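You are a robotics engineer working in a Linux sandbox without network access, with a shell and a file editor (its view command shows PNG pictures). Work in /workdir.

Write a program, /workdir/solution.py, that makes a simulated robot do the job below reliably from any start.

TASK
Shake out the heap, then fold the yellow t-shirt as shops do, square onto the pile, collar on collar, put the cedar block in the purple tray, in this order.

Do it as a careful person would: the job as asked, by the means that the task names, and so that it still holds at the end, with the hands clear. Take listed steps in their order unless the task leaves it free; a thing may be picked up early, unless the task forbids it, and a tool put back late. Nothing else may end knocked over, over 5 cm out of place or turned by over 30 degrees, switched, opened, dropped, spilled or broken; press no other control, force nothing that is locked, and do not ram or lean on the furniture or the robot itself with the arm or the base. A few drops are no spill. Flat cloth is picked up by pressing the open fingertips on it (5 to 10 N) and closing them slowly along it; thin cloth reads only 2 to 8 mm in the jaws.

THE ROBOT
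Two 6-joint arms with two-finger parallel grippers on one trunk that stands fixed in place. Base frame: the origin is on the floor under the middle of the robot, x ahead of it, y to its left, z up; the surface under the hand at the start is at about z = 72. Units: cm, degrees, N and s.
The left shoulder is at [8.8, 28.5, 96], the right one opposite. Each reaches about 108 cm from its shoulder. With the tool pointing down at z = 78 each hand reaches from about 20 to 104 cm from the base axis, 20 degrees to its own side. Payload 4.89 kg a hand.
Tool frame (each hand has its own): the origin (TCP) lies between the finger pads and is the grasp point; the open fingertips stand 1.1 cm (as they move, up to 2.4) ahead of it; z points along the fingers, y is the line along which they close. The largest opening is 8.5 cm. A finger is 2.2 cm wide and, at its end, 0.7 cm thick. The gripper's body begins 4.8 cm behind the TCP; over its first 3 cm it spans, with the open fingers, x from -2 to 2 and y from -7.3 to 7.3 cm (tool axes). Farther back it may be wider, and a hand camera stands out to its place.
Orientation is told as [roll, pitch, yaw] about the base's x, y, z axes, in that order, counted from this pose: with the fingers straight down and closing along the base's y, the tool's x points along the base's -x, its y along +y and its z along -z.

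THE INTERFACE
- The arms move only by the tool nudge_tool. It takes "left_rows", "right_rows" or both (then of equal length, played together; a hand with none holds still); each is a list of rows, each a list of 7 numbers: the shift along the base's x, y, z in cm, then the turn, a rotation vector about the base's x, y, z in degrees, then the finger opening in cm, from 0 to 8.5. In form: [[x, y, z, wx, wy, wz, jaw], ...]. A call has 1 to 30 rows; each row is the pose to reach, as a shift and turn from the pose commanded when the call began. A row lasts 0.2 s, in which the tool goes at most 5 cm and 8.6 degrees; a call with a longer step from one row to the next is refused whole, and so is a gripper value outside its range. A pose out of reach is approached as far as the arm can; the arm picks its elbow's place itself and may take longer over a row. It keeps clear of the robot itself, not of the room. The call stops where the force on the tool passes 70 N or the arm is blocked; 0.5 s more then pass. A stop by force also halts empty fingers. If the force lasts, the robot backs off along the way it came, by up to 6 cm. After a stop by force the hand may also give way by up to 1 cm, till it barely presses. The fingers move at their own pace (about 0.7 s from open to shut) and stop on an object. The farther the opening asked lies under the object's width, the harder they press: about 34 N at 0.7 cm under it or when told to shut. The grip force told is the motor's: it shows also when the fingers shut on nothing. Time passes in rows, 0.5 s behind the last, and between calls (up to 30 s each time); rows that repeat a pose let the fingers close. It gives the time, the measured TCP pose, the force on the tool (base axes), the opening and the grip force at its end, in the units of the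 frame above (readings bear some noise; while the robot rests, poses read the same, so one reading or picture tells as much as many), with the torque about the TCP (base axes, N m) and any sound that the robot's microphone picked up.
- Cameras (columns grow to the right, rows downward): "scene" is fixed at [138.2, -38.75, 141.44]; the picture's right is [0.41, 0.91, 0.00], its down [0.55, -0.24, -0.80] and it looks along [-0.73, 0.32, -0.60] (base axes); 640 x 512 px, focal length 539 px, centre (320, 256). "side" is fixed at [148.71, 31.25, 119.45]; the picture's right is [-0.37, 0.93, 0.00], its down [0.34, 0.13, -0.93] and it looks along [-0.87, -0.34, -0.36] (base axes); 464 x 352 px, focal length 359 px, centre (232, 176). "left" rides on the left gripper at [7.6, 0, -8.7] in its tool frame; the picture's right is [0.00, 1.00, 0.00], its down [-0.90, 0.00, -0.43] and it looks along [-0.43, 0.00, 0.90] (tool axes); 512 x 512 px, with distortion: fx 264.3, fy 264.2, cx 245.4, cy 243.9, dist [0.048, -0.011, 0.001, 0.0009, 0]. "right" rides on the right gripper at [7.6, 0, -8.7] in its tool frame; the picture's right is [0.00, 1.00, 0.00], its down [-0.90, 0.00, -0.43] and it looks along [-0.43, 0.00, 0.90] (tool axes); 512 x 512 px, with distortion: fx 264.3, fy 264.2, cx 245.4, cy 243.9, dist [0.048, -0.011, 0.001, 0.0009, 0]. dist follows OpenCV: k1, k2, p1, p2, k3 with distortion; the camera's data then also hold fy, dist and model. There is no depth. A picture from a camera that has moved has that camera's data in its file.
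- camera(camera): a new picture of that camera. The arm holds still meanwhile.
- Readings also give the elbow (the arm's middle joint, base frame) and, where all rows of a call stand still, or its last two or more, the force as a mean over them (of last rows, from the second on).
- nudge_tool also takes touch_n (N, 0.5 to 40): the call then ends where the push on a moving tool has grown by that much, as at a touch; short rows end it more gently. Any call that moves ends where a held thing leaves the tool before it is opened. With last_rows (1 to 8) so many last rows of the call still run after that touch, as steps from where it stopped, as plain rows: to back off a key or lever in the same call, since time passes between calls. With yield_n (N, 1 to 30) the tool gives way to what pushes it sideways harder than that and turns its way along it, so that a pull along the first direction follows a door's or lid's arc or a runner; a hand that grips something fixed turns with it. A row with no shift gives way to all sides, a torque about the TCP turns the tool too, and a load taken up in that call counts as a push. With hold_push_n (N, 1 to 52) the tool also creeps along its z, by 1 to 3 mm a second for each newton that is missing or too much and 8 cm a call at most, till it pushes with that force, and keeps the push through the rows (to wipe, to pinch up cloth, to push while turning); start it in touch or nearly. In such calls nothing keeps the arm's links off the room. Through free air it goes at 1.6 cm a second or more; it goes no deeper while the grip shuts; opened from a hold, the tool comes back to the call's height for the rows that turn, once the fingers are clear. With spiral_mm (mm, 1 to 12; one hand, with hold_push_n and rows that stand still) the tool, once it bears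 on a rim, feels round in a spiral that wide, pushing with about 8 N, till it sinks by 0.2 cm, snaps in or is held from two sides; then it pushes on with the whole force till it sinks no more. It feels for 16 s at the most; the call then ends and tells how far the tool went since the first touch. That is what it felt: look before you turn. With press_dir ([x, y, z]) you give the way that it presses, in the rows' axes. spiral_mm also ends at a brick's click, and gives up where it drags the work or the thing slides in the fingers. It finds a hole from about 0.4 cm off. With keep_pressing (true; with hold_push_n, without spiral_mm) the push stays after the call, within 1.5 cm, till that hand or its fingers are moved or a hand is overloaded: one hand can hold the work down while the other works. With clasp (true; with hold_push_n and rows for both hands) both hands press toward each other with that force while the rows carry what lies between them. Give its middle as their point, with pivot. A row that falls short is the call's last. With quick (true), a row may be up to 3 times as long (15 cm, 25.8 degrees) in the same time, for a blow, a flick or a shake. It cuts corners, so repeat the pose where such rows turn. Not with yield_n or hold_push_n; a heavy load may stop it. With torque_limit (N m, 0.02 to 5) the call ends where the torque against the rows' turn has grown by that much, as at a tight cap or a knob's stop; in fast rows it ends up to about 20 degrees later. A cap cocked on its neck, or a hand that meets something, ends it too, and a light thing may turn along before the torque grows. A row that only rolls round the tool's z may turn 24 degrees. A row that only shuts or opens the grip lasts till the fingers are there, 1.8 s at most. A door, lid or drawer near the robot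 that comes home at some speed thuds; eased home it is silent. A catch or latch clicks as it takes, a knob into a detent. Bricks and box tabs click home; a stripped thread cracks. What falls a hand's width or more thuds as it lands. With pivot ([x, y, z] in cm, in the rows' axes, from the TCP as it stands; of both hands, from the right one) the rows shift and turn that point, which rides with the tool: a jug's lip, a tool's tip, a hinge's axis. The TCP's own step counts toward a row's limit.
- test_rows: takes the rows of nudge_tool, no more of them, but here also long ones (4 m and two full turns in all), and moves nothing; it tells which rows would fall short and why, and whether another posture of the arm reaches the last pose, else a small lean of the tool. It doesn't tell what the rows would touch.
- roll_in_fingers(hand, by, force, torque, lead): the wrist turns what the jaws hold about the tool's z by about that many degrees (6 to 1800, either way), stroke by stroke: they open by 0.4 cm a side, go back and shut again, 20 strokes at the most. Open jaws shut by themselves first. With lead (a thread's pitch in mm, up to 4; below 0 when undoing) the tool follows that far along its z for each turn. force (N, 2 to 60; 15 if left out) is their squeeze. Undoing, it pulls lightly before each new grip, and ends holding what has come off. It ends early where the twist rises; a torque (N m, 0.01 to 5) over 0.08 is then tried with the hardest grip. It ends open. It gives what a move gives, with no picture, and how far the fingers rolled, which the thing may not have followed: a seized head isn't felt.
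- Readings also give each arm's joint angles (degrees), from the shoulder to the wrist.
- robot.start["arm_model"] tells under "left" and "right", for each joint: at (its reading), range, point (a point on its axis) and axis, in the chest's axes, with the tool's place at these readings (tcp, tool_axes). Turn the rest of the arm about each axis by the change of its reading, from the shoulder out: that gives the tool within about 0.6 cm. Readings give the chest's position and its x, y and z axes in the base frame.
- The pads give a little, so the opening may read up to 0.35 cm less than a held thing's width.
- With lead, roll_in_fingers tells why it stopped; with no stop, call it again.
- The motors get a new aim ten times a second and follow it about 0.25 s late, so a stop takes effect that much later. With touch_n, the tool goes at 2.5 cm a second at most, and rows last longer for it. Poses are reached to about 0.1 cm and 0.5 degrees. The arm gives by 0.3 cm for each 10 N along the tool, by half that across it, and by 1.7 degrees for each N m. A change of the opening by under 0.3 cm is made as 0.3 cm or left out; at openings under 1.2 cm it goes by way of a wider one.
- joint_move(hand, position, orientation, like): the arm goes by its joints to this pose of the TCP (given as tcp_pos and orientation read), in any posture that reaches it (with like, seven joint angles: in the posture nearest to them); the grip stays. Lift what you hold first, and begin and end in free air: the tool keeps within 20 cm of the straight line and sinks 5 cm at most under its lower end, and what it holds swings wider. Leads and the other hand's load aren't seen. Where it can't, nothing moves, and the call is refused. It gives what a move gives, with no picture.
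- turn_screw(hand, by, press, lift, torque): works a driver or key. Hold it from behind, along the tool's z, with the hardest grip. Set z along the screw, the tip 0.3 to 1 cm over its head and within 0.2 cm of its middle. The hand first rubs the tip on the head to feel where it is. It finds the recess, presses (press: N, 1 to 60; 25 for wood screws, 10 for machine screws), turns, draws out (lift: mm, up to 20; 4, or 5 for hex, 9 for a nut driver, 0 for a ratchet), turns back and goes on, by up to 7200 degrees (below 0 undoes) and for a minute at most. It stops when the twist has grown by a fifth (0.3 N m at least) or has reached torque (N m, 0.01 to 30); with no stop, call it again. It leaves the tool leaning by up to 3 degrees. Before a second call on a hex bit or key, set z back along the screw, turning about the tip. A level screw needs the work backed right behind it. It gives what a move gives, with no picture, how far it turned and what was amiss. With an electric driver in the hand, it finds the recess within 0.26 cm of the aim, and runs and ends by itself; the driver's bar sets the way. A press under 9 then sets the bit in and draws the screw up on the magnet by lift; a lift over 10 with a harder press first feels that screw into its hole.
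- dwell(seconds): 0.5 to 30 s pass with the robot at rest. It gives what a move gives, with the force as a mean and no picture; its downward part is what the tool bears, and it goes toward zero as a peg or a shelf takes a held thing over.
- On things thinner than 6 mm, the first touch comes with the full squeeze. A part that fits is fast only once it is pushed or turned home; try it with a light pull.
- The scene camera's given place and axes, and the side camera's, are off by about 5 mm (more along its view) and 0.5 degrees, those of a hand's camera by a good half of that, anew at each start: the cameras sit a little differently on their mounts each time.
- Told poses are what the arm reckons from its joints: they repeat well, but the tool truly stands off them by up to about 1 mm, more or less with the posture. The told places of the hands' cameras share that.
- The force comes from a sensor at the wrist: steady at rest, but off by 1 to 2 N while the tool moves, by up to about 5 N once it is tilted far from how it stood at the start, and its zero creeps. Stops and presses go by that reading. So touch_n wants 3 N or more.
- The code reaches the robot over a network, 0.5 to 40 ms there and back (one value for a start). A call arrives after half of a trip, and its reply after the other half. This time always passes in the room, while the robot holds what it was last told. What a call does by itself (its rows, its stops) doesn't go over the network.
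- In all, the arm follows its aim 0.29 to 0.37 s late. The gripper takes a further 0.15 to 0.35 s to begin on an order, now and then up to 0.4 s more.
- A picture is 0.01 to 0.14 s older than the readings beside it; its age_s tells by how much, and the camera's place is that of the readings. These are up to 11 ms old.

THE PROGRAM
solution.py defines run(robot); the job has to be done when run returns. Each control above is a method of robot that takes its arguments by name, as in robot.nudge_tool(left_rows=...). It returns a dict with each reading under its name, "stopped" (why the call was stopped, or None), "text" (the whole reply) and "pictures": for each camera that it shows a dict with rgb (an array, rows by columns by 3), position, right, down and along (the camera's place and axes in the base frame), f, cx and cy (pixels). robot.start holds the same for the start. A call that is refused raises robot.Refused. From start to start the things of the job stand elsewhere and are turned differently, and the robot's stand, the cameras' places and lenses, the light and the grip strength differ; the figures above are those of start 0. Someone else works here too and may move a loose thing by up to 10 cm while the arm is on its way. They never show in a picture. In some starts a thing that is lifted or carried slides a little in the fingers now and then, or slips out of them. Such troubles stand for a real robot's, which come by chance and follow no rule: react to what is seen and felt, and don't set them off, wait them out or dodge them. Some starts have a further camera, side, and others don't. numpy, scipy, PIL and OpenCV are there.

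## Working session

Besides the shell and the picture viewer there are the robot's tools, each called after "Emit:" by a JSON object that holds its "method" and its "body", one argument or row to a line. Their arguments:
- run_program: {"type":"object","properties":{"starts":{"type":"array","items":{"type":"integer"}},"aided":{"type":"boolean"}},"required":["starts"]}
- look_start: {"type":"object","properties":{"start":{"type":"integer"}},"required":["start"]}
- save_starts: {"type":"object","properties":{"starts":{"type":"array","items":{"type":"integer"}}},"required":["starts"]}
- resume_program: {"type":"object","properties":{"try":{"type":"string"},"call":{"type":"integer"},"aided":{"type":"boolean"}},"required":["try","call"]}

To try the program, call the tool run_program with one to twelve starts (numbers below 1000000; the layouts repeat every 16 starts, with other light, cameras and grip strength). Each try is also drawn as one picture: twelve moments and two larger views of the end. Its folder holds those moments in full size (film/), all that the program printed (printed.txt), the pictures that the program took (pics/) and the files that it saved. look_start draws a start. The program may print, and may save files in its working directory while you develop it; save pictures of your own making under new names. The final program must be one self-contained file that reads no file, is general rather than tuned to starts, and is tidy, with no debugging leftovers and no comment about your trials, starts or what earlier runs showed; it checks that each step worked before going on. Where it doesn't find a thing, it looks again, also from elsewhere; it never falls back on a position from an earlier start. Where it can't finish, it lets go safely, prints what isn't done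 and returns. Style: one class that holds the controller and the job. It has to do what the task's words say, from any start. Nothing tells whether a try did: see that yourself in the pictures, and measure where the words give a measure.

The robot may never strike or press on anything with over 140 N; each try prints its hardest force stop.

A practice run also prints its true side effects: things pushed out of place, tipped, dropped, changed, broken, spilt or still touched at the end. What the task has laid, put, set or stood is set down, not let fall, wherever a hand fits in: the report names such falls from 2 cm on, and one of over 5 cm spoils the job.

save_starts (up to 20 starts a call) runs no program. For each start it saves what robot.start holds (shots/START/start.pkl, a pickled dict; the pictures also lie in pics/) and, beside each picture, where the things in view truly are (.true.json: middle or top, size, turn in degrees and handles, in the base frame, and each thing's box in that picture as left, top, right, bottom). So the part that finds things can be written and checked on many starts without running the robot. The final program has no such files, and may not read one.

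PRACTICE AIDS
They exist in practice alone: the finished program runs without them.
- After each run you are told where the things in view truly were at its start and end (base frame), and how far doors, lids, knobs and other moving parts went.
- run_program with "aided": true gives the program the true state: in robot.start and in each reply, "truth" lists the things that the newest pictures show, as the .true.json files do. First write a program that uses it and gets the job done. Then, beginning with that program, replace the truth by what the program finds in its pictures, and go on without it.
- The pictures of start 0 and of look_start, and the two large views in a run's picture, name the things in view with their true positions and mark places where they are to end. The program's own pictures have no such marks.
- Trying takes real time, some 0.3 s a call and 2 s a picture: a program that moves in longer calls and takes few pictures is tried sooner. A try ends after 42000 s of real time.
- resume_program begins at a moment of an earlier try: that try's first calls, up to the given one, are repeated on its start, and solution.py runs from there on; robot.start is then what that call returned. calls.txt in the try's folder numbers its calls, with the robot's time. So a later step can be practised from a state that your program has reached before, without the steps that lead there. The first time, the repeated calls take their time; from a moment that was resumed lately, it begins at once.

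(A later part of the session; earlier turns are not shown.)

```bash
cd /workdir && cat runs/025_start306/log.txt | cut -c1-220 | grep -v "down" | head -220
```

```text
[   11   7.1] pile [77.6, -40.7, -177.9] [22.7, 18.9]
[   11   7.1] place [65.0, 0.0] wanted [-1.0, -0.0]
[   14  10.3] snap 1 [67.6, 32.8] 294
[  108  19.3]   pinched | [ 58.9 29.5 72.2 -83.6 -5.2 -0.5] F [-2.0, 0.4, 5.2] T [-9.0, -14.0] w 0.31 j -84 -84 | [ 41.9 -42. 102. 0.2 0.1 0.1] F [0.0, 0.3, 0.4] T [-3.0, 1.0] w 4.0 j -22 22
[  224  29.2] snap 2 [67.1, 7.7] 631
[  224  29.2] hems [(np.float32(2.21), array([ 74.2,  10.1, 175.9])), (np.float32(2.37), array([59. , -2.4, 21.6]))]
[  224  29.2] plans [7.5, 6.5]
[  322  36.7]   pinched | [ 73.5 24. 72.1 -32.2 1.2 2.3] F [0.9, 1.2, 6.4] T [-4.0, 0.0] w 0.25 j -29 -29 | [ 65.9 -14.9 72.1 -16.7 -1. -2.3] F [-0.8, -0.8, 6.5] T [-1.0, -3.0] w 0.47 j 28 -29
[  377  40.1]   lifted | [ 74.5 19.2 119.1 -19.8 -3.8 1.2] F [-0.5, -0.2, -0.9] T [-2.0, -6.0] w 0.25 j -12 -12 | [ 74.5 -19.3 119.1 -4.7 -3.5 -1.2] F [-0.1, 0.5, 0.1] T [-4.0, -1.0] w 0.47 j 12 -12
[  409  42.4]   taut | [ 74.5 23. 119. -19.8 -3.7 1.2] F [-0.1, -1.3, -0.5] T [5.0, -2.0] w 0.25 j -16 -15 | [ 74.5 -23. 119. -4.7 -3.6 -1.2] F [0.1, 1.3, 0.2] T [-7.0, 4.0] w 0.47 j 9 -9
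[  533  50.5]   laid | [ 49. 21. 73.3 -19.7 -0.2 0.2] F [0.5, 0.0, -0.3] T [-1.0, 5.0] w 0.25 j -10 -10 | [ 49. -21. 73.2 -4.7 -0.3 -0.2] F [0.3, 0.6, 0.5] T [-6.0, 3.0] w 0.47 j 14 -14
[  552  52.5] place [65.0, 0.0] wanted [-1.0, -0.0]
[  557  54.9] snap 3 [63.4, -0.5] 1026
[  557  54.9] hems [(np.float32(2.42), array([ 63.6, -19.8, 105. ])), (np.float32(1.07), array([ 78.5,  -1.2, 177.9])), (np.float32(2.32), array([  63.7,   18. , -105.9]))]
[  557  54.9] flat [79.3, -1.0, 178.3] 12.08 13.1 10.6
[  557  54.9] plans [-2.5, -9.2, -3.1, -2.5, -5.2, -2.7, -2.5, -9.2, -3.1, -2.5, -5.2, -2.7]
[  604  63.2]   pinched | [ 77. 12. 72.2 -50.1 1.8 1.9] F [1.1, -0.7, 5.5] T [-4.0, 2.0] w 0.28 j -38 -38 | [ 76.1 -14. 72. 46.7 1.8 -1.9] F [0.0, -1.2, 5.8] T [1.0, 12.0] w 0.4 j -36 36
[  654  67.8]   lifted | [ 47.5 -15.2 119. 42.1 -0.7 0.7] F [-0.1, 0.5, -1.1] T [-7.0, 0.0] w 0.28 j 85 85 | [ 72.5 -15.1 119. 138.4 -2.6 -1.1] F [0.4, 0.1, 0.1] T [0.0, 9.0] w 0.37 j -128 128
[  675  70.0]   taut | [ 45.3 -15.2 119. 42. -0.7 0.7] F [1.6, 0.0, -0.4] T [-1.0, -16.0] w 0.28 j 86 86 | [ 74.7 -15.2 119. 138.6 -4.7 -1.7] F [-2.7, -0.1, 0.0] T [3.0, 2.0] w 0.37 j -128 128
[  759  78.6]   laid | [45.6 15.4 73.3 41.9 -0.1 0.3] F [1.3, -0.3, -0.1] T [0.0, -9.0] w 0.28 j 59 60 | [ 74.4 15.4 73.3 138.5 -0.5 -0.3] F [-1.6, 0.1, 0.9] T [0.0, 1.0] w 0.37 j -107 107
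[  771  80.6] place [65.0, 0.0] wanted [-1.0, -0.0]
[  776  85.1] snap 4 [60.0, -3.4] 1428
[  776  85.1] hems [(np.float32(3.76), array([ 67.1, -17.2, 123.9])), (np.float32(0.93), array([ 60.6,  17.6, -91.8])), (np.float32(3.53), array([ 52.4, -16.7,  55.9]))]
[  776  85.1] flat [60.1, 18.0, -90.8] 1.32 0.74 -0.49
[  776  85.1] front [4.099999904632568, 7.099999904632568]
[  777  85.1] plans [12.2, 7.0, -33.8, -36.9, 12.2, 7.0, -33.8, -36.9, 7.0, -8.6, -2.0, 7.0, -8.6, -2.0]
[  821  93.9]   pinched | [ 73.5 15.3 72.2 -45.9 1.9 1.7] F [0.7, 1.0, 5.9] T [-8.0, -4.0] w 0.31 j -36 -36 | [47.2 15.8 72. 35.9 -1.7 2.5] F [-0.2, 1.8, 6.5] T [-10.0, 5.0] w 0.28 j 9 -9
[  886  98.5]   lifted | [ 76.2 12.7 119. 45.9 -9. 4. ] F [-0.5, -0.2, -0.9] T [0.0, -8.0] w 0.31 j 58 58 | [ 76.3 -12.7 119.1 127.6 -9.7 -4.2] F [-0.5, 0.4, 0.4] T [-6.0, -5.0] w 0.28 j -116 116
[  917 100.4]   taut | [ 76.1 14.9 119. 45.8 -9. 4.2] F [0.1, -2.9, -0.4] T [-7.0, 1.0] w 0.31 j 56 56 | [ 76.2 -14.9 119. 127.4 -9.8 -4.3] F [-0.6, 2.7, 0.4] T [7.0, -7.0] w 0.28 j -117 117
[ 1076 109.1]   laid | [45.6 14.6 73.2 46.1 -0.1 -0. ] F [-0.3, -2.1, -0.3] T [-3.0, -8.0] w 0.31 j 64 65 | [ 45.6 -14.6 73.3 127.6 -0.1 -0.1] F [0.8, 2.0, 1.4] T [6.0, 8.0] w 0.28 j -109 109
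[ 1099 111.1] place [65.0, 0.0] wanted [-1.0, -0.0]
[ 1105 115.4] snap 5 [64.2, -0.4] 1424
[ 1105 115.4] hems [(np.float32(3.5), array([ 77.7,  -7.4, 148.4])), (np.float32(3.83), array([  77.3,    7.1, -142.8])), (np.float32(0.72), array([43.4, -1.5,  2.1]))]
[ 1105 115.4] flat [42.7, -1.3, 2.2] 1.63 0.73 -0.61
[ 1105 115.4] front [7.199999809265137, 8.199999809265137]
[ 1105 115.4] take 2.28 13.43
[ 1105 115.4] take 35.74 16.95
[ 1105 115.4] plans [1.9, 0.4, 2.6, 2.6]
[ 1188 123.6]   pinched | [77.9 17.4 72.2 2.3 -0.3 2.3] F [0.5, 1.7, 6.9] T [-15.0, -1.0] w 0.28 j 10 10 | [44.4 12.6 72.1 2.4 -0.3 1.4] F [0.5, 2.1, 7.7] T [-19.0, 4.0] w 0.31 j 41 -42
[ 1233 126.4]   folded | [ 78.5 1.4 73.3 2.3 0.2 -33.9] F [0.1, 0.9, -0.8] T [-4.0, -2.0] w 0.28 j 36 36 | [ 44.9 2.4 73.2 2.3 1.3 -35.1] F [-1.7, -0.5, 1.4] T [-8.0, -24.0] w 0.31 j 22 -22
[ 1260 131.2] snap 6 [64.0, -4.1] 1089
[ 1260 131.2] side [42.7, -1.1, 2.9] [8.5, 8.4, 8.5, 8.7, 8.7, 8.8, 8.8, 8.9, 8.9, 8.8, 8.9, 8.9, 9.0, 9.0, 8.9, 8.8, 9.0, 8.9, 9.0, 9.0, 8.9, 8.9, 8.8, 8.7, 8.6]
[ 1260 131.2] take 1.96 13.07
[ 1260 131.2] take 34.03 17.7
[ 1260 131.2] plans [2.6, 2.6, 1.9, -0.4]
[ 1340 139.4]   pinched | [ 45.6 -14.2 72.2 3.1 -0.2 -1.6] F [-1.3, -1.4, 6.5] T [4.0, -2.0] w 0.31 j 47 47 | [ 77.8 -17.3 72. 3. 0.2 -3. ] F [-1.6, -1.5, 8.6] T [7.0, 1.0] w 0.37 j 5 -5
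[ 1401 142.4]   folded | [45. -4.9 73.3 3.1 -1.9 34.9] F [0.3, -1.2, -0.7] T [7.0, 5.0] w 0.28 j 32 32 | [76.7 0.2 73.2 3. -1.6 34.8] F [1.5, 0.2, 0.6] T [-2.0, 20.0] w 0.37 j 33 -33
[ 1437 147.4] snap 7 [63.6, -0.2] 746
[ 1437 147.4] side [42.7, -1.7, 4.1] [8.7, 8.7, 8.7, 8.6, 8.7, 8.6, 8.7, 8.8, 8.9, 9.0, 8.9, 9.0, 8.9, 8.9, 8.8, 8.7, 8.7, 8.7, 8.8, 8.8, 8.7, 8.8, 8.7, 8.8, 8.7]
[ 1437 147.4] SIDES [42.7, -1.7, 4.1]
[ 1437 147.4] plans [2.3, 2.3, -10.5, -10.5]
[ 1521 155.6]   pinched | [ 44.1 5.3 72.3 -85.5 -3.8 -0.1] F [-1.0, -0.5, 7.1] T [-1.0, -11.0] w 0.31 j -55 -56 | [45.1 -8.8 72.2 94.3 -3.5 -0.1] F [-0.8, 1.2, 9.2] T [5.0, -4.0] w 0.47 j -68 68
[ 1616 160.2]   folded | [ 81.7 8.3 74.1 -86. 21.9 5.6] F [-0.3, -0.8, -0.1] T [6.0, 0.0] w 0.31 j -76 -76 | [82.6 -6.1 74.1 94.5 17.1 -3.2] F [0.3, -0.3, 1.0] T [6.0, 3.0] w 0.37 j -82 81
[ 1656 166.5] snap 8 [74.5, 0.4] 361
[ 1656 166.5] HEM
[ 1659 169.2] pile [77.6, -40.7, -177.7] [22.7, 18.9]
[ 1659 169.2] package [74.6, 0.4, -175.5] [21.3, 18.0] 0.06
[ 1659 169.2] short [0.0, 0.0] spots [7.0, -7.0] [7.0, 7.1] [64.6, 6.7, 72.9, -85.5, -7.5, 24.5, 5.0]
[ 1659 169.2] open 24 [[-2.0, 24.9], [-0.3, 29.8], [-3.0, 34.0], [-9.2, 37.2], [-18.4, 39.8]]
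[ 1659 169.2] short [0.0, 0.0] spots [7.0, -7.0] [7.0, 7.1] [64.6, 6.7, 72.9, -85.5, -7.5, 24.5, 5.0]
[ 1659 169.2] open 24 [[-2.0, 24.9], [-1.2, 29.1], [-4.3, 33.1], [-9.9, 36.2], [-19.0, 39.0]]
[ 1659 169.2] short [0.0, 0.0] spots [7.0, -7.0] [7.0, 7.1] [64.6, 6.7, 72.9, -85.5, -7.5, 24.5, 5.0]
[ 1659 169.2] open 24 [[-2.0, 24.9], [-2.0, 28.2], [-5.4, 31.8], [-10.7, 34.7], [-19.5, 37.8]]
[ 1659 169.2] short [0.0, 0.0] spots [7.0, -7.0] [7.0, 7.1] [64.6, 6.7, 72.9, -85.5, -7.5, 24.5, 5.0]
[ 1659 169.2] open 24 [[-2.0, 24.9], [-3.5, 26.8], [-7.4, 29.6], [-12.9, 32.4], [-21.1, 35.8]]
[ 1659 169.2] margin [3.5, 3.5, 3.5, 3.5]
[ 1756 176.5]   pinched | [ 66.9 6.9 72.8 -85.6 -7.6 24.7] F [-1.7, -2.5, 5.0] T [-3.0, -11.0] w 0.81 j -73 -73 | [ 68. -7.2 72.5 -85.3 -5.8 -0.8] F [-2.2, -0.3, 9.3] T [0.0, -10.0] w 0.78 j 104 -104
[ 1814 179.3]   hung | [ 80.1 8.3 97.2 -85.2 -2.4 25. ] F [-0.5, -2.6, -1.7] T [-3.0, -10.0] w 0.78 j -77 -77 | [ 81.2 -6.5 97.3 -85.4 -0.4 0.1] F [-0.6, 1.6, -0.2] T [5.0, -6.0] w 0.71 j 102 -102
[ 1889 183.4]   over | [ 67.8 -33.7 96.3 -87.3 -2.4 25.1] F [-0.4, -2.2, -1.0] T [-1.0, -6.0] w 0.78 j -46 -47 | [ 68.3 -48.5 96.3 -87.4 -0.2 -0.2] F [0.2, 1.8, -0.4] T [1.0, 3.0] w 0.71 j 69 -69
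[ 2000 188.3]   laid | [ 84.5 -33.1 79. -87.8 -30.3 42.6] F [-1.3, -3.5, -0.6] T [-6.0, -11.0] w 0.78 j -47 -47 | [ 85. -47.8 79.1 -87.3 24.4 1.3] F [0.1, 1.7, 1.0] T [22.0, 1.0] w 0.71 j 77 -77
[ 2045 195.1] snap 9 [78.7, -40.9] 341
[ 2045 195.1] on pile [-1.0, 0.2] -3.76 [20.5, 18.1] 0.08 [[-1.8, -0.3], [0.1, -0.3]] 0.79
[ 2045 195.1] SETBACK the shirt does not lie square on the pile
[ 2056 202.6] place [65.0, 0.0] wanted [-1.0, -0.0]
[ 2059 205.5] snap 10 [78.9, -40.8] 365
[ 2184 216.8]   pinched | [ 42.1 42.1 102. -0.1 -0.2 0. ] F [-0.3, -0.1, -0.6] T [1.0, -3.0] w 4.0 j -22 -22 | [ 78.1 -41. 77.5 -0.1 -0.1 0. ] F [1.0, 0.6, 4.1] T [3.0, -4.0] w 0.99 j -10 10
[ 2350 233.6] snap 11 [65.7, 3.1] 462
[ 2350 233.6] hems [(np.float32(3.58), array([63.5,  0.3, 45.2]))]
[ 2350 233.6] plans [7.2, 6.2]
[ 2403 241.1]   pinched | [55.7 10.7 72.5 65.8 -2.6 0.8] F [-2.0, 1.8, 10.1] T [4.0, -12.0] w 0.56 j 85 85 | [72.8 -8.4 72.4 38.8 1.5 -2. ] F [-0.5, -2.6, 9.6] T [11.0, -1.0] w 0.28 j -23 23
[ 2439 244.7]   lifted | [ 74.6 12.4 118.9 22.4 -7. 2.8] F [-0.1, -0.5, -0.5] T [4.0, -1.0] w 0.43 j 35 35 | [ 74.5 -12.3 119. -4.3 -6.7 -3.3] F [-1.0, 0.2, 0.1] T [-4.0, -13.0] w 0.25 j 17 -17
[ 2475 248.6]   taut | [ 74.7 19.8 119. 22.3 -7.1 3. ] F [0.0, -2.8, -0.9] T [-10.0, 0.0] w 0.43 j 29 29 | [ 74.5 -19.7 119. -4. -6.7 -3.4] F [-0.5, 2.6, 0.4] T [11.0, -7.0] w 0.25 j 10 -10
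[ 2544 256.6]   laid | [49. 19.4 73.2 22.2 -0. -0.2] F [0.5, -2.3, 0.3] T [-5.0, -2.0] w 0.43 j 34 34 | [ 49. -19.5 73.2 -4.2 -0.1 0.2] F [-0.2, 2.4, 0.8] T [8.0, -5.0] w 0.25 j 16 -16
[ 2560 258.6] place [65.0, 0.0] wanted [-1.0, -0.0]
[ 2565 261.1] snap 12 [57.2, -0.5] 807
[ 2565 261.1] hems []
[ 2565 261.1] plans [7.5, 6.5]
[ 2603 269.4]   pinched | [ 62.8 18.5 72.2 -35. 1.1 2.1] F [1.2, 0.3, 5.9] T [-5.0, -3.0] w 0.28 j -26 -26 | [ 69.2 -12.9 72. 57.7 1.9 -1.2] F [0.0, -1.6, 8.9] T [-1.0, 0.0] w 0.31 j -45 45
[ 2625 272.8]   lifted | [ 74.4 15.5 119.1 -46.2 -5.1 1.7] F [-0.7, -0.2, -0.5] T [-2.0, -10.0] w 0.28 j -36 -36 | [ 74.5 -15.5 119. 46.5 -5.1 -1.8] F [-0.8, 0.0, 0.3] T [1.0, -9.0] w 0.31 j -36 36
[ 2640 275.2]   taut | [ 74.3 18.6 119.1 -46.3 -5.1 1.9] F [0.4, -2.0, -0.7] T [-21.0, 5.0] w 0.28 j -38 -38 | [ 74.5 -18.6 119. 46.6 -5.2 -1.8] F [-0.6, 3.3, 0.4] T [1.0, -9.0] w 0.31 j -39 39
[ 2702 283.3]   laid | [ 49. 18.3 73.2 -46.3 0. 0. ] F [0.3, -2.1, -0.3] T [-5.0, 4.0] w 0.28 j -33 -33 | [ 49. -18.4 73.2 46.4 -0.1 0.1] F [-0.1, 2.4, 0.4] T [5.0, -5.0] w 0.31 j -33 34
[ 2714 285.3] place [65.0, 0.0] wanted [-1.0, -0.0]
[ 2717 287.7] snap 13 [63.7, -1.3] 1211
[ 2717 287.7] hems [(np.float32(1.55), array([ 77.6, -10.3, 155.6])), (np.float32(3.05), array([ 61.5,  16.9, -98.8])), (np.float32(1.77), array([46.9,  2.3, -1.2]))]
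[ 2717 287.7] flat [77.3, -11.9, 154.1] 10.32 11.31 2.9
[ 2718 287.7] plans [-4.6, -8.0, -2.9, -2.3, -3.7, -2.9, -4.6, -8.0, -2.9, -2.3, -3.7, -2.9]
[ 2767 297.0]   pinched | [ 81.6 3.9 72.3 100.8 2.3 0.8] F [2.0, -0.5, 6.1] T [-7.0, 9.0] w 0.4 j 118 118 | [ 70.1 -22.5 72. 24.2 0.9 -2.3] F [0.1, -2.3, 8.8] T [8.0, -3.0] w 0.31 j -20 20
[ 2816 302.3]   lifted | [ 73.9 17.2 118.9 35. -3.1 1.3] F [-0.8, 0.2, -0.5] T [-5.0, -11.0] w 0.4 j 44 44 | [ 46.3 17. 119. -41.6 -1.4 -2.1] F [-0.5, 0.9, 0.6] T [-13.0, -7.0] w 0.31 j 86 -86
[ 2850 305.9]     ! right hand out of reach, approached as far as the arm can: row 11 (row 11: the arm would meet the other arm; short by 0.3 cm and 0.0 degrees)
[ 2850 305.9]   taut | [ 78.2 17.3 119. 35. -8.3 3.1] F [-1.1, -0.4, -0.9] T [4.0, -1.0] w 0.4 j 43 43 | [ 42.3 17.1 119. -41.6 -1.5 -2.1] F [0.9, 0.0, 0.8] T [2.0, -5.0] w 0.31 j 89 -89
[ 2888 310.3]     ! stopped in row 2 (left hand): the arm was blocked (arm near the other arm); the commanded pose is now the measured one
[ 2888 310.3] SETBACK an arm was held up: stopped in row 2 (left hand): the arm was blocked (arm near the other arm); the commanded pose is now the measured one
[ 2980 319.6]     ! stopped in row 12 (right hand): the held thing left the tool; the commanded pose is now the measured one
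[ 3243 350.2] place [65.0, 0.0] wanted [-1.0, -0.0]
[ 3248 353.5] snap 14 [73.1, 18.1] 401
[ 3248 353.5] hems [(np.float32(2.09), array([ 70.3,  23. , -78. ])), (np.float32(3.83), array([69.9, 16.3, 76.1]))]
[ 3248 353.5] plans [5.9, 4.9, 6.7, 5.7]
[ 3323 362.2]   pinched | [58.2 19.1 72.1 76.4 -2.6 0.4] F [-0.3, -0.4, 5.1] T [4.0, -9.0] w 0.47 j 86 86 | [ 86.1 18.3 72.5 61.2 -10.6 -23. ] F [-1.0, -0.8, 4.7] T [-6.0, -22.0] w 0.43 j -33 33
[ 3380 366.8]   lifted | [ 74.5 13.5 119. -9.7 -6.4 2.6] F [-0.5, -0.2, -0.3] T [0.0, -8.0] w 0.47 j 2 2 | [ 74.5 -13.6 119. -24.9 -6.5 -2.7] F [-0.5, 0.5, 0.4] T [-7.0, -6.0] w 0.4 j 37 -37
[ 3419 370.6]   taut | [ 74.5 21.5 119. -9.5 -6.4 2.7] F [0.4, -1.1, -0.5] T [5.0, 3.0] w 0.47 j -4 -4 | [ 74.5 -21.5 118.9 -24.7 -6.5 -2.7] F [-0.7, 1.4, 0.2] T [-9.0, -8.0] w 0.4 j 30 -30
[ 3511 379.4]   laid | [49. 21. 73.2 -9.5 -0.1 0. ] F [0.5, -0.5, 0.2] T [2.0, 4.0] w 0.47 j 0 0 | [ 49. -21.1 73.1 -24.6 -0. 0.1] F [0.5, 1.1, 0.6] T [-8.0, 5.0] w 0.4 j 34 -35
[ 3525 381.4] place [65.0, 0.0] wanted [-1.0, -0.0]
[ 3528 384.0] snap 15 [58.1, -2.8] 964
[ 3528 384.0] hems [(np.float32(2.58), array([ 69.5,  -8. , 150. ])), (np.float32(2.24), array([  62.9,   14.3, -121.1]))]
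[ 3529 384.0] plans [7.4, 6.4]
[ 3576 390.7]   pinched | [ 75. 4.3 72.2 -59.8 2. 1.6] F [1.8, 0.2, 5.2] T [0.0, 12.0] w 0.28 j -42 -42 | [ 67.4 -13.5 72.1 46.3 1.8 -1.9] F [-0.1, -1.6, 7.6] T [2.0, -2.0] w 0.28 j -34 34
[ 3631 395.0]   lifted | [ 74.5 10. 119. -37.8 -7.9 3.6] F [0.0, -0.4, -0.9] T [-1.0, -3.0] w 0.28 j -23 -23 | [ 74.5 -10.1 118.9 68.5 -8.1 -4. ] F [-0.6, 0.3, -0.3] T [1.0, -6.0] w 0.28 j -54 54
[ 3653 396.6]   taut | [ 74.4 11.4 119. -37.8 -7.9 3.9] F [0.1, -2.5, -0.7] T [-10.0, 2.0] w 0.31 j -24 -25 | [ 74.5 -11.5 119. 68.5 -8.2 -4.2] F [-0.9, 2.5, -0.1] T [11.0, -14.0] w 0.28 j -56 55
[ 3750 404.8]   laid | [ 49.1 11.2 73.3 -37.9 -0.4 -0.1] F [0.0, -2.0, 0.3] T [-1.0, -1.0] w 0.28 j -17 -17 | [ 49. -11.2 73.2 68.5 -0.2 0.3] F [0.3, 2.1, 0.9] T [1.0, -1.0] w 0.28 j -47 48
[ 3766 407.7] place [65.0, 0.0] wanted [-1.0, -0.0]
[ 3770 410.6] snap 16 [63.8, -2.6] 909
[ 3770 410.6] hems []
[ 3770 410.6] plans [7.5, 6.5]
[ 3823 417.2]   pinched | [ 78.7 10.1 72.3 -65.1 2. 0.9] F [1.1, -0.5, 4.9] T [5.0, 1.0] w 0.25 j -52 -51 | [ 74.5 -14. 72.2 50.3 2.3 -1.5] F [0.1, -1.3, 7.2] T [0.0, 7.0] w 0.28 j -39 39
[ 3863 420.7]   lifted | [ 74.5 11.7 119. -54.9 -7.4 3.3] F [-0.1, -0.7, -0.8] T [7.0, -5.0] w 0.25 j -42 -42 | [ 74.6 -11.7 118.9 60.7 -6.9 -3. ] F [-1.0, 0.1, 0.3] T [-2.0, -12.0] w 0.28 j -48 47
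[ 3911 424.5]   taut | [ 74.6 19.7 119. -54.8 -7.4 3.2] F [0.2, -1.4, -0.5] T [9.0, -2.0] w 0.25 j -48 -48 | [ 74.6 -19.7 118.9 60.5 -7.1 -3.1] F [-0.6, 0.5, 0.5] T [2.0, -6.0] w 0.28 j -54 54
[ 3991 432.4]   laid | [ 49.1 19.4 73.2 -55. -0.1 0.1] F [1.0, -0.7, -0.2] T [6.0, 11.0] w 0.25 j -43 -43 | [ 49.1 -19.4 73.1 60.6 0.1 0.3] F [-0.1, 0.2, 0.6] T [5.0, -3.0] w 0.28 j -49 49
[ 4007 434.5] place [65.0, 0.0] wanted [-1.0, -0.0]
[ 4010 437.1] snap 17 [59.2, -1.6] 881
[ 4010 437.1] hems [(np.float32(2.23), array([  62. ,   16.6, -110.9]))]
[ 4010 437.1] plans [7.5, 6.5]
[ 4053 443.8]   pinched | [ 73.6 9.7 72.2 -46.5 1.7 1.7] F [1.3, 0.6, 5.9] T [3.0, 6.0] w 0.28 j -32 -32 | [69.6 -9.1 72.1 60. 2.2 -0.9] F [0.0, -1.5, 6.2] T [7.0, -1.0] w 0.31 j -44 44
[ 4081 447.1]   lifted | [ 74.5 10.1 119.1 -35.9 -8.2 3.7] F [0.2, 0.0, -1.1] T [-5.0, -1.0] w 0.28 j -22 -21 | [ 74.6 -10. 118.9 70.8 -7.8 -3.4] F [-0.4, 0.8, 0.1] T [-11.0, -1.0] w 0.31 j -56 56
[ 4095 448.9]   taut | [ 74.6 12. 119.1 -36. -8.3 3.9] F [0.2, -2.2, -0.8] T [-12.0, 1.0] w 0.28 j -23 -23 | [ 74.6 -11.9 118.9 70.8 -7.9 -3.6] F [-0.9, 2.6, -0.1] T [5.0, -11.0] w 0.31 j -58 58
[ 4167 457.0]   laid | [ 49. 11.7 73.2 -35.6 -0.1 -0.4] F [0.4, -2.1, 0.0] T [4.0, 3.0] w 0.28 j -15 -15 | [ 49. -11.7 73.2 70.7 -0.4 0.1] F [0.5, 2.1, 0.6] T [0.0, 4.0] w 0.31 j -50 50
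[ 4184 459.0] place [65.0, 0.0] wanted [-1.0, -0.0]
[ 4190 461.9] snap 18 [63.8, -3.4] 902
[ 4190 461.9] hems [(np.float32(2.29), array([ 76.9,  -4. , 164.8])), (np.float32(2.16), array([ 67. ,   9.7, -89.6])), (np.float32(1.04), array([ 64.3,  10.1, -91.1]))]
[ 4190 461.9] flat [62.3, 11.5, -86.2] 10.63 11.57 12.42
[ 4190 461.9] plans [7.0, -30.3, -33.3, 7.0, -30.3, -33.3, 7.0, -23.0, -2.0, 7.0, -23.0, -2.0]
[ 4236 469.4]   pinched | [ 78.1 9.1 72.5 -73.9 2.3 0.7] F [2.5, -0.6, 9.0] T [-1.0, 9.0] w 0.31 j -60 -60 | [49.6 8.1 72.2 37.2 -1.5 2. ] F [-0.3, 1.7, 6.8] T [-3.0, -6.0] w 0.31 j 1 -1
[ 4275 473.5]   lifted | [ 73.7 -15.2 118.9 -73.8 -23.4 19.8] F [1.1, -0.3, 0.0] T [5.0, 14.0] w 0.31 j -42 -43 | [ 46.3 -15.3 119. 37.7 0.1 0.3] F [-0.2, 0.2, -0.4] T [-2.0, -4.0] w 0.31 j -20 20
[ 4303 476.6]   taut | [ 77.8 -15.1 118.9 -73.5 -27.6 22.5] F [-1.1, -0.6, -0.5] T [3.0, 19.0] w 0.31 j -43 -43 | [ 42.1 -15.3 119. 37.7 -0.1 0.3] F [2.1, -0.1, -0.4] T [3.0, -16.0] w 0.31 j -18 18
[ 4379 485.2]   laid | [ 76.6 15.3 73.2 -74.1 -0.3 0.2] F [-0.2, -0.5, -0.5] T [3.0, 4.0] w 0.31 j -64 -63 | [43.5 15.4 73.2 37.2 0.4 -0.1] F [0.1, 0.1, 0.2] T [-3.0, -9.0] w 0.31 j 8 -8
[ 4391 487.2] place [65.0, 0.0] wanted [-1.0, -0.0]
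[ 4396 491.2] snap 19 [60.1, -0.3] 1249
[ 4396 491.2] hems [(np.float32(2.95), array([ 51.8, -14.8,  48.9])), (np.float32(2.62), array([ 62.5,  17.6, -86.9])), (np.float32(1.78), array([ 59.8,  17.9, -88.3]))]
[ 4396 491.2] plans [7.1, 6.1]
[ 4450 499.2]   pinched | [ 79.4 2.2 72.3 -87.1 2.5 0.3] F [1.3, -1.0, 6.5] T [8.0, 16.0] w 0.37 j -68 -68 | [ 54.7 -17.7 72.1 -39.4 -1.4 -2.1] F [-1.5, 0.4, 5.3] T [-7.0, -2.0] w 0.28 j 51 -51
[ 4499 503.6]   lifted | [ 74.6 15.3 118.9 -34.4 -5.5 2.3] F [0.1, -0.5, -1.0] T [4.0, -1.0] w 0.37 j -24 -24 | [ 74.5 -15.4 119. 13.1 -5.3 -2.3] F [-1.3, 0.2, 0.0] T [-2.0, -17.0] w 0.28 j -3 3
[ 4522 506.0]   taut | [ 74.6 18.6 119. -34.5 -5.5 2.4] F [0.8, -2.3, -0.6] T [-9.0, 11.0] w 0.37 j -27 -27 | [ 74.5 -18.6 119. 13.3 -5.4 -2.5] F [-0.6, 2.6, 0.4] T [5.0, -10.0] w 0.28 j -6 6
[ 4600 514.1]   laid | [ 49. 18.3 73.1 -34.6 -0.3 -0.1] F [1.1, -2.0, -0.2] T [0.0, 14.0] w 0.37 j -22 -21 | [ 49. -18.3 73.2 13.2 0.1 0. ] F [0.4, 1.6, 0.1] T [9.0, 1.0] w 0.28 j 0 0
[ 4613 516.1] place [65.0, 0.0] wanted [-1.0, -0.0]
[ 4616 518.5] snap 20 [58.8, 0.0] 1005
[ 4616 518.5] hems []
[ 4616 518.5] plans [7.6, 6.6]
[ 4656 526.0]   pinched | [ 71. 13.7 72.2 -46.4 1.5 1.7] F [2.2, -0.3, 5.9] T [-6.0, 13.0] w 0.37 j -35 -35 | [70.1 -9.8 72. 48.9 1.8 -1.6] F [0.5, -1.3, 6.4] T [2.0, -3.0] w 0.28 j -34 34
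[ 4683 529.5]   lifted | [ 74.6 11.2 118.9 -44.2 -7.7 3.3] F [0.8, -0.7, -0.4] T [7.0, 6.0] w 0.37 j -31 -31 | [ 74.5 -11.3 119. 51.1 -7.7 -3.1] F [-0.8, 0.3, -0.4] T [-6.0, -12.0] w 0.28 j -38 38
[ 4720 533.3]   taut | [ 74.5 19.2 118.9 -44.3 -7.9 3.5] F [0.5, -2.9, -0.5] T [3.0, 5.0] w 0.4 j -37 -37 | [ 74.5 -19.2 119. 51. -7.7 -3.2] F [-0.4, 3.0, -0.5] T [-4.0, -7.0] w 0.28 j -44 44
[ 4808 541.2]   laid | [ 49. 18.9 73.2 -44.2 -0.3 -0.5] F [0.7, -1.8, 0.3] T [-1.0, 9.0] w 0.37 j -32 -32 | [ 49. -18.9 73.2 51.2 -0. 0.4] F [0.0, 1.6, 0.5] T [4.0, -4.0] w 0.28 j -39 39
[ 4831 543.2] place [65.0, 0.0] wanted [-1.0, -0.0]
[ 4834 545.7] snap 21 [61.2, -0.8] 1132
[ 4834 545.7] hems [(np.float32(2.04), array([ 70. , -13.6, 125.6])), (np.float32(1.47), array([ 61. ,  16. , -97.7]))]
[ 4834 545.7] flat [61.5, 19.6, -87.5] 4.84 5.93 1.88
[ 4835 545.7] plans [6.9, -34.7, -36.0, 6.9, -34.7, -36.0, 6.9, -18.0, -2.0, 6.9, -18.0, -2.0]
[ 4873 553.4]   pinched | [ 73.2 12.9 72.2 -61.7 2. 1.1] F [1.9, -1.1, 5.3] T [7.0, 11.0] w 0.31 j -50 -49 | [48.6 16.1 72.1 49.3 -2.3 1.7] F [-0.6, 1.8, 6.1] T [-9.0, -3.0] w 0.31 j -5 6
[ 4917 558.3]   lifted | [ 71.9 -15.1 119. -53.8 -21.1 18.2] F [0.6, -0.3, -1.5] T [-2.0, 0.0] w 0.31 j -22 -22 | [ 48.2 -15.2 119. 57.3 -0.3 0.3] F [-0.4, 0.1, -0.4] T [-2.0, -7.0] w 0.31 j -40 40
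[ 4941 561.1]   taut | [ 75.5 -15. 119.1 -53.6 -24.5 20.8] F [-2.4, -1.2, -0.8] T [11.0, 16.0] w 0.31 j -23 -23 | [ 44.5 -15.2 119. 57.3 -0.5 0.3] F [2.8, -0.2, -0.3] T [2.0, -17.0] w 0.31 j -39 39
[ 5015 569.6]   laid | [ 75.2 15.4 73.2 -54.1 -0.8 0.4] F [-1.2, -0.5, -0.4] T [6.0, 12.0] w 0.31 j -44 -43 | [44.7 15.4 73.3 57.2 0.5 -0.1] F [1.5, 0.1, 0.0] T [-3.0, -11.0] w 0.31 j -13 13
[ 5029 572.4] place [65.0, 0.0] wanted [-1.0, -0.0]
[ 5032 575.5] snap 22 [60.7, 0.4] 1044
[ 5032 575.5] hems [(np.float32(0.75), array([ 61.1,  17.2, -90.5]))]
[ 5032 575.5] flat [60.8, 18.0, -91.6] 7.75 8.71 3.01
[ 5032 575.5] plans [0.5, -0.5, -11.9, -12.9]
[ 5078 584.2]   pinched | [ 68.8 -14.7 72.5 -132.9 1.6 -1.2] F [2.0, -2.6, 8.0] T [15.0, 15.0] w 0.37 j -100 -100 | [ 52.5 -17. 72.3 -54.4 -2.5 -1.7] F [-2.3, 0.1, 8.3] T [-6.0, -8.0] w 0.4 j 68 -67
[ 5121 588.6]   lifted | [ 74.5 9.9 118.9 -49.7 -8.7 3.9] F [0.8, -0.8, -0.2] T [9.0, 9.0] w 0.28 j -35 -35 | [ 74.4 -10. 119. 29. -7.6 -4. ] F [-0.7, 1.0, 0.2] T [-14.0, -10.0] w 0.37 j -15 15
[ 5145 591.3]   taut | [ 74.6 14.2 118.9 -49.8 -8.7 4.1] F [0.8, -2.7, -1.1] T [-11.0, 6.0] w 0.31 j -39 -39 | [ 74.4 -14.3 118.9 29. -7.6 -4.1] F [-1.7, 3.1, 0.2] T [3.0, -23.0] w 0.37 j -18 18
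[ 5219 599.3]   laid | [ 48.9 13.9 73.2 -49.4 -0.1 0.2] F [1.3, -2.3, 0.7] T [0.0, 12.0] w 0.28 j -31 -32 | [ 49. -14. 73.2 29.2 -0.4 0. ] F [0.8, 2.0, 1.3] T [8.0, 5.0] w 0.37 j -11 11
[ 5236 601.3] place [65.0, 0.0] wanted [-1.0, -0.0]
[ 5249 603.8] snap 23 [61.1, 1.8] 964
[ 5249 603.8] hems [(np.float32(1.61), array([ 62.9, -11. , 107.5])), (np.float32(1.59), array([ 60.7,  16.3, -83. ])), (np.float32(1.72), array([47.1, -0.7,  0.4]))]
[ 5249 603.8] flat [61.4, 16.7, -84.9] 14.0 15.22 11.09
[ 5250 603.8] plans [6.9, -35.1, -39.4, 6.9, -35.1, -39.4, 6.9, -0.7, -2.1, 6.9, -0.7, -2.1]
[ 5288 611.5]   pinched | [ 73.4 15.5 72.3 -21.4 0.9 2.3] F [1.1, 1.4, 5.6] T [-1.0, 8.0] w 0.28 j -12 -12 | [48.9 12.6 72.2 44.3 -2.2 1.8] F [-0.8, 2.0, 7.6] T [-4.0, -7.0] w 0.47 j -2 3
[ 5324 615.8]   lifted | [ 71.8 -15.2 118.9 -28.1 -21. 18.3] F [0.3, -0.7, -0.2] T [8.0, 3.0] w 0.28 j 4 4 | [ 48.1 -15.3 119. 37.8 -0.4 0.1] F [-0.6, -0.1, -0.1] T [1.0, -9.0] w 0.47 j -21 21
[ 5349 618.7]   taut | [ 75.6 -15.2 118.9 -28.3 -24.6 21.2] F [-1.7, -0.5, -1.0] T [3.0, 11.0] w 0.28 j 2 2 | [ 44.3 -15.3 119. 37.6 -0.6 0. ] F [2.0, 0.1, -0.1] T [-4.0, -18.0] w 0.47 j -19 19
[ 5439 627.2]   laid | [ 75.4 15.4 73.3 -28.2 -0.6 0.4] F [-1.4, -0.6, -0.3] T [9.0, 6.0] w 0.28 j -18 -18 | [44.6 15.4 73.2 37.5 0.3 0.1] F [1.5, -0.4, 0.4] T [0.0, -8.0] w 0.47 j 7 -7
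[ 5449 629.2] place [65.0, 0.0] wanted [-1.0, -0.0]
[ 5453 632.2] snap 24 [58.3, 1.7] 1073
[ 5453 632.2] hems [(np.float32(1.15), array([ 56.2, -11.9,  86.1])), (np.float32(0.99), array([ 74.9,   2. , 174.9])), (np.float32(1.02), array([ 60.4,  16.9, -89.2])), (np.float32(1.44), array([ 41.7,   3. , -11.8]))]
[ 5453 632.2] flat [76.4, 2.1, 178.4] 6.87 7.67 5.74
[ 5453 632.2] plans [1.2, -6.7, -3.0, 0.2, -12.4, -2.7, 1.2, -6.7, -3.0, 0.2, -12.4, -2.7]
[ 5492 640.6]   pinched | [ 74.5 15.1 72.2 -42.1 0.8 2.7] F [1.9, -0.7, 6.1] T [-1.0, 13.0] w 0.25 j -32 -32 | [ 72.1 -10.8 72.1 35.6 2. -2.3] F [0.3, -1.7, 6.5] T [11.0, -9.0] w 0.28 j -22 22
[ 5533 645.5]   lifted | [ 47.5 -15.2 119. 53.2 -1. 0.5] F [1.0, 0.3, -0.6] T [-3.0, 13.0] w 0.25 j 96 96 | [ 72.5 -15.2 119. 130.6 -2.5 -0.7] F [-0.5, 0.0, -0.2] T [1.0, -4.0] w 0.28 j -119 120
[ 5550 647.5]   taut | [ 44.8 -15.1 119.1 53.2 -1.2 0.5] F [3.2, -0.6, -0.4] T [8.0, -5.0] w 0.25 j 98 98 | [ 75.2 -15.2 119. 130.7 -5.8 -1.8] F [-3.5, 0.0, -0.2] T [-1.0, 2.0] w 0.28 j -120 120
[ 5619 656.1]   laid | [45.1 15.4 73.2 53.3 0.2 -0.3] F [2.5, -0.5, -0.1] T [5.0, 2.0] w 0.25 j 71 71 | [ 74.9 15.4 73.2 130.6 -0.7 -0.4] F [-2.4, -0.1, 0.2] T [1.0, -3.0] w 0.28 j -99 99
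[ 5629 658.1] place [65.0, 0.0] wanted [-1.0, -0.0]
[ 5633 662.4] snap 25 [61.0, -0.7] 1166
[ 5633 662.4] hems [(np.float32(1.04), array([ 58.9,  16.2, -84.2])), (np.float32(1.78), array([46.4, -1.7,  9.8]))]
[ 5633 662.4] flat [59.4, 18.3, -87.3] 3.98 6.27 2.95
[ 5633 662.4] plans [6.7, 5.7, 6.7, 5.7]
[ 5681 670.8]   pinched | [ 74.6 -14.1 72.2 -117.5 1.9 -0.9] F [1.7, -2.1, 6.3] T [13.0, 23.0] w 0.31 j -87 -87 | [ 50.6 -15.4 72.3 -53.9 -1.9 -1.4] F [-2.2, -1.6, 8.3] T [1.0, -15.0] w 0.43 j 69 -69
[ 5734 675.4]   lifted | [ 74.4 11.4 119. -30.4 -7.4 3.2] F [0.8, -0.9, 0.2] T [11.0, 9.0] w 0.31 j -17 -17 | [ 74.5 -11.6 119. 32.5 -7.3 -2.4] F [-0.8, 0.1, 0.2] T [-1.0, -10.0] w 0.4 j -19 19
[ 5768 678.9]   taut | [ 74.4 17.5 118.9 -30.6 -7.3 3.3] F [0.8, -2.9, -0.5] T [-6.0, 11.0] w 0.31 j -22 -22 | [ 74.5 -17.7 119. 32.5 -7.2 -2.6] F [-0.8, 2.7, -0.5] T [11.0, -12.0] w 0.4 j -24 24
[ 5849 686.8]   laid | [ 49.1 17.3 73.2 -30.8 -0.6 -0. ] F [1.2, -2.8, 0.5] T [7.0, 15.0] w 0.31 j -17 -17 | [ 49. -17.3 73.2 32.7 -0.3 -0.1] F [-0.1, 1.4, 1.2] T [17.0, -6.0] w 0.4 j -18 19
[ 5867 688.8] place [65.0, 0.0] wanted [-1.0, -0.0]
[ 5870 691.3] snap 26 [61.2, -0.5] 1033
[ 5870 691.3] hems [(np.float32(1.41), array([ 61.6, -17.8,  94.8])), (np.float32(0.85), array([ 76.7,  -1.7, 175.5])), (np.float32(1.89), array([  63.6,   17.5, -106.3]))]
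[ 5870 691.3] flat [77.6, -1.6, 177.9] 10.08 10.94 11.07
[ 5871 691.3] plans [-2.4, -5.2, -3.1, -1.6, -11.1, -2.7, -2.4, -5.2, -3.1, -1.6, -11.1, -2.7]
[ 5910 699.4]   pinched | [ 75.7 11.8 72.2 -52.4 1.6 1.6] F [2.5, -0.8, 7.4] T [1.0, 14.0] w 0.28 j -40 -40 | [ 73.8 -14.7 72. 41.7 1.2 -2. ] F [-0.2, -1.5, 7.1] T [1.0, 0.0] w 0.37 j -31 31
[ 5943 703.8]   lifted | [ 72.7 17.2 119. -137.9 -1.7 0.7] F [0.2, -0.8, -0.9] T [11.0, 4.0] w 0.28 j -128 -128 | [ 47.3 17.2 119. -43.8 -2.1 -2.8] F [0.0, -0.2, -0.7] T [4.0, -3.0] w 0.37 j 88 -88
[ 5959 705.8]   taut | [ 75.1 17.2 119. -137.7 -4.6 2.1] F [-2.6, -0.4, -0.6] T [4.0, 17.0] w 0.31 j -129 -129 | [ 44.9 17.2 119. -43.8 -2.3 -2.8] F [2.5, -0.1, -0.4] T [1.0, -21.0] w 0.37 j 89 -89
[ 6036 714.4]   laid | [ 74.8 -13.4 73.2 -137.8 -0.5 -0.2] F [-2.1, -0.2, -0.5] T [3.0, 8.0] w 0.31 j -108 -108 | [ 45.1 -13.4 73.2 -44.2 0.1 -0.3] F [2.4, 0.4, 0.1] T [-2.0, -3.0] w 0.37 j 64 -64
[ 6047 716.4] SETBACK the shirt would not lie flat
[ 6055 724.3] place [65.0, 0.0] wanted [-1.0, -0.0]
[ 6058 727.0] snap 27 [60.1, 4.9] 1336
[ 6058 727.0] hems [(np.float32(0.53), array([ 60.7, -15.5,  91.3])), (np.float32(2.46), array([ 78.7,   0.8, 170.2])), (np.float32(2.57), array([  67.4,   21.5, -108.3])), (np.float32(1.69), array([43.4,  1.3,  6.9]))]
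[ 6058 727.0] flat [60.6, -15.9, 91.8] 1.1 1.46 0.45
[ 6058 727.0] front [57.599998474121094, 56.29999923706055]
```

```bash
cd /workdir/dev && cat mock.py && cat t34.py && cat t31.py && nproc && free -g
```

```text
import sys,time,pickle; sys.path.insert(0,'/workdir/dev')
from main import *
import main
np.set_printoptions(precision=1,suppress=True,linewidth=200)
class Mock:
    class Refused(Exception): pass
    def __init__(s,k):
        s.start=pickle.load(open(f'/workdir/shots/{k}/start.pkl','rb')); s.st=dict(s.start); s.st['stopped']=None; s.st['text']=''
        s.P={h:np.array(s.st[h+'_tcp_pos'],float) for h in HANDS}; s.R={h:Rotation.from_euler('xyz',s.st[h+'_orientation'],degrees=True) for h in HANDS}
        s.J={h:8.5 for h in HANDS}; s.worst=[99,99,0]; s.floor=72.2; s.check=True
    def nudge_tool(s,quick=False,touch_n=None,**k):
        n=len(next(iter(k.values()))); assert n<=30
        if touch_n: n=min(n,2)
        P0=dict(s.P); R0=dict(s.R)
        for i in range(n):
            for h in HANDS:
                if h+'_rows' in k:
                    r=np.array(k[h+'_rows'][i]); p=P0[h]+r[:3]; R=Rotation.from_rotvec(r[3:6],degrees=True)*R0[h]; f=3 if quick else 1
                    assert np.linalg.norm(p-s.P[h])<=5*f and np.degrees((R*s.R[h].inv()).magnitude())<=8.6*f,('step',h,i,p-s.P[h])
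                    s.P[h],s.R[h],s.J[h]=p,R,r[6]
                s.st[h+'_tcp_pos']=s.P[h].tolist(); s.st[h+'_orientation']=s.R[h].as_euler('xyz',degrees=True).tolist()
            s.b.state=s.st
            s.q={h:s.b.measured(h,shifted(getattr(s,'q',s.b.aim)[h],jaw=s.J[h])) for h in HANDS}
            if s.check:
                s.worst=[min(s.worst[0],s.b.gap(s.q)),min(s.worst[1],*[s.b.spare(h,s.q[h]) for h in HANDS]),max(s.worst[2],*[abs(s.b.twist(h,s.q[h])) for h in HANDS])]
        for h in HANDS:
            s.st[h+'_contact_force']=[0,0,max(0,33*(s.floor-s.q[h][2]))]; s.st[h+'_grip_width']=max(s.J[h],.4)
        s.st['clock']+=n*.2+.5; s.st['stopped']='touch' if touch_n else None
        return dict(s.st)
    def report(s,tag):
        print(f'   {tag:12s} t{s.st["clock"]:5.1f} gap {s.worst[0]:5.1f} spare {s.worst[1]:5.1f} twist {s.worst[2]:4.0f}', '  <<<<' if s.worst[0]<0 or s.worst[1]<0 or s.worst[2]>173 else ''); s.worst=[99,99,0]
def poly(frame,pts):
    m=np.zeros(GRID.shape[:2],np.uint8); cv2.fillPoly(m,[np.round(cells(placed(np.array(frame,float),pts)).T[:,::-1]).astype(np.int32)],1); return m>0

for n in ("note","show","odd","snap","peek"): setattr(ShirtFolder,n,lambda s,*a:None)
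def truth(k):
    import glob,json
    T={}
    for d in glob.glob('/workdir/shots/*'):
        if int(d.split('/')[-1])%16==k%16:
            for f in glob.glob(d+'/pics/*.true.json'):
                for t in json.load(open(f))['things']: T[t['name']]=t
    return T
def make(k):
    r=Mock(k); b=ShirtFolder(r); r.b=b; T=truth(k)
    A=k%16 in (0,2,5,6,7,8,9,12)
    c=T['folded red t-shirt']['centre'][:2] if 'folded red t-shirt' in T else (77.2,-40.5)
    b.pile=np.array([*c,-178 if A else 2.]); b.size=np.array([22.9,19.])
    box=lambda a,b_,c,d:poly(b.pile,[(a,c),(b_,c),(b_,d),(a,d)])
    b.table=poly((*c,180 if A else 0),[(-30.3,-92),(48,-92),(48,31.5),(-30.3,31.5)])
    b.room=b.table&(depth_in(~hull(box(-12,12,-10,10)|box(-21,-13,-7.5,7.5)))>4.5)
    b.tray=placed(b.pile,(-17.1,0)); b.block=np.array(T['cedar block']['centre'][:2])
    b.shirt=poly((0,0,0),np.array(T['yellow t-shirt']['corners'])[:,:2]); b.shirt=depth_in(~b.shirt)<2
    b.pictures=lambda hands=HANDS:None; b.see_heap=lambda h,z:b.look_closely(h,GRID[b.shirt].mean(0),44.)
    b.travel({h:b.rest(h) for h in HANDS}); r.report('start')
    return r,b
from mock import *
N='upper fore w1 w2 hand palm lens fing'.split()
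def which(self,poses):
    (p, r), (q, s) = (self.links(hand, poses[hand]) for hand in HANDS)
    D=np.linalg.norm(p[:, None] - q[None], axis=2) - r[:, None] - s[None]; i,j=np.unravel_index(D.argmin(),D.shape)
    return round(D.min(),1),N[i//12],i%12,p[i],N[j//12],j%12,q[j]
r,b=make(210)
def g(l,rr): print(*which(b,{'left':np.array(l+[0.]),'right':np.array(rr+[0.])}))
g([78.2,17.3,119,35,-8.3,3.1],[42.3,17.1,119,-41.6,-1.5,-2.1])
g([78.5,17.3,119,35,-8.3,3.1],[42.,17.1,119,-41.6,-1.5,-2.1])
g([77.7,20.5,119,35,-8.3,3.1],[42.8,20.3,119,-41.6,-1.5,-2.1])
g([77.3,22.8,118,35,-4.3,1.5],[42.9,22.8,118,-41.6,-4.5,-7.1])
for h in (14.7,15,15.5,16.5):
  for y,z in ((17.2,47),(22.8,46),(25.6,45.4),(28.4,44.8),(26.3,40.5)):
    l,rr=[b.reaching(k,pose((60+s*h,y),z,yaw),reserve=.6+z/12) for k,s,yaw in(('left',1,-136),('right',-1,-48))]
    print(h,y,l[4:6],rr[4:6],end=' '); g(list(l[:6]),list(rr[:6]))
from mock import *
N='upper fore w1 w2 hand palm lens fing'.split()
def which(self,poses):
    (p, r), (q, s) = (self.links(hand, poses[hand]) for hand in HANDS)
    D=np.linalg.norm(p[:, None] - q[None], axis=2) - r[:, None] - s[None]; i,j=np.unravel_index(D.argmin(),D.shape)
    return round(D.min(),1),N[i//12],i%12,p[i],N[j//12],j%12,q[j]
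for k in map(int,sys.argv[1:]):
    r,b=make(k)
    L=b.free_spot((46, 52), (65, 0)); wanted = AHEAD * np.sign(direction(b.pile[2])[0])
    real=b.margin
    def m(w):
        print('plan')
        for l,rr in list(zip(w['left'],w['right']))[5:8]: print('  ',l,rr,*which(b,{'left':l,'right':rr}), round(b.spare('left',l),1), round(b.spare('right',rr),1))
        return real(w)
    b.margin=m
    for dd in (wanted,-wanted):
        b.look(L); b.shirt=poly((*(L-dd*10),heading(dd)),FLAT*(.6,1)); f,ends=b.hem(); print(f,ends)
        S,s=b.lay_out(ends,-direction(f[2]),b.crosswise(False)[3:4],LENGTH); r.report(f'side {S} {s}')
2
               total        used        free      shared  buff/cache   available
Mem:               3           0           3           0           0           3
Swap:              0           0           0
```

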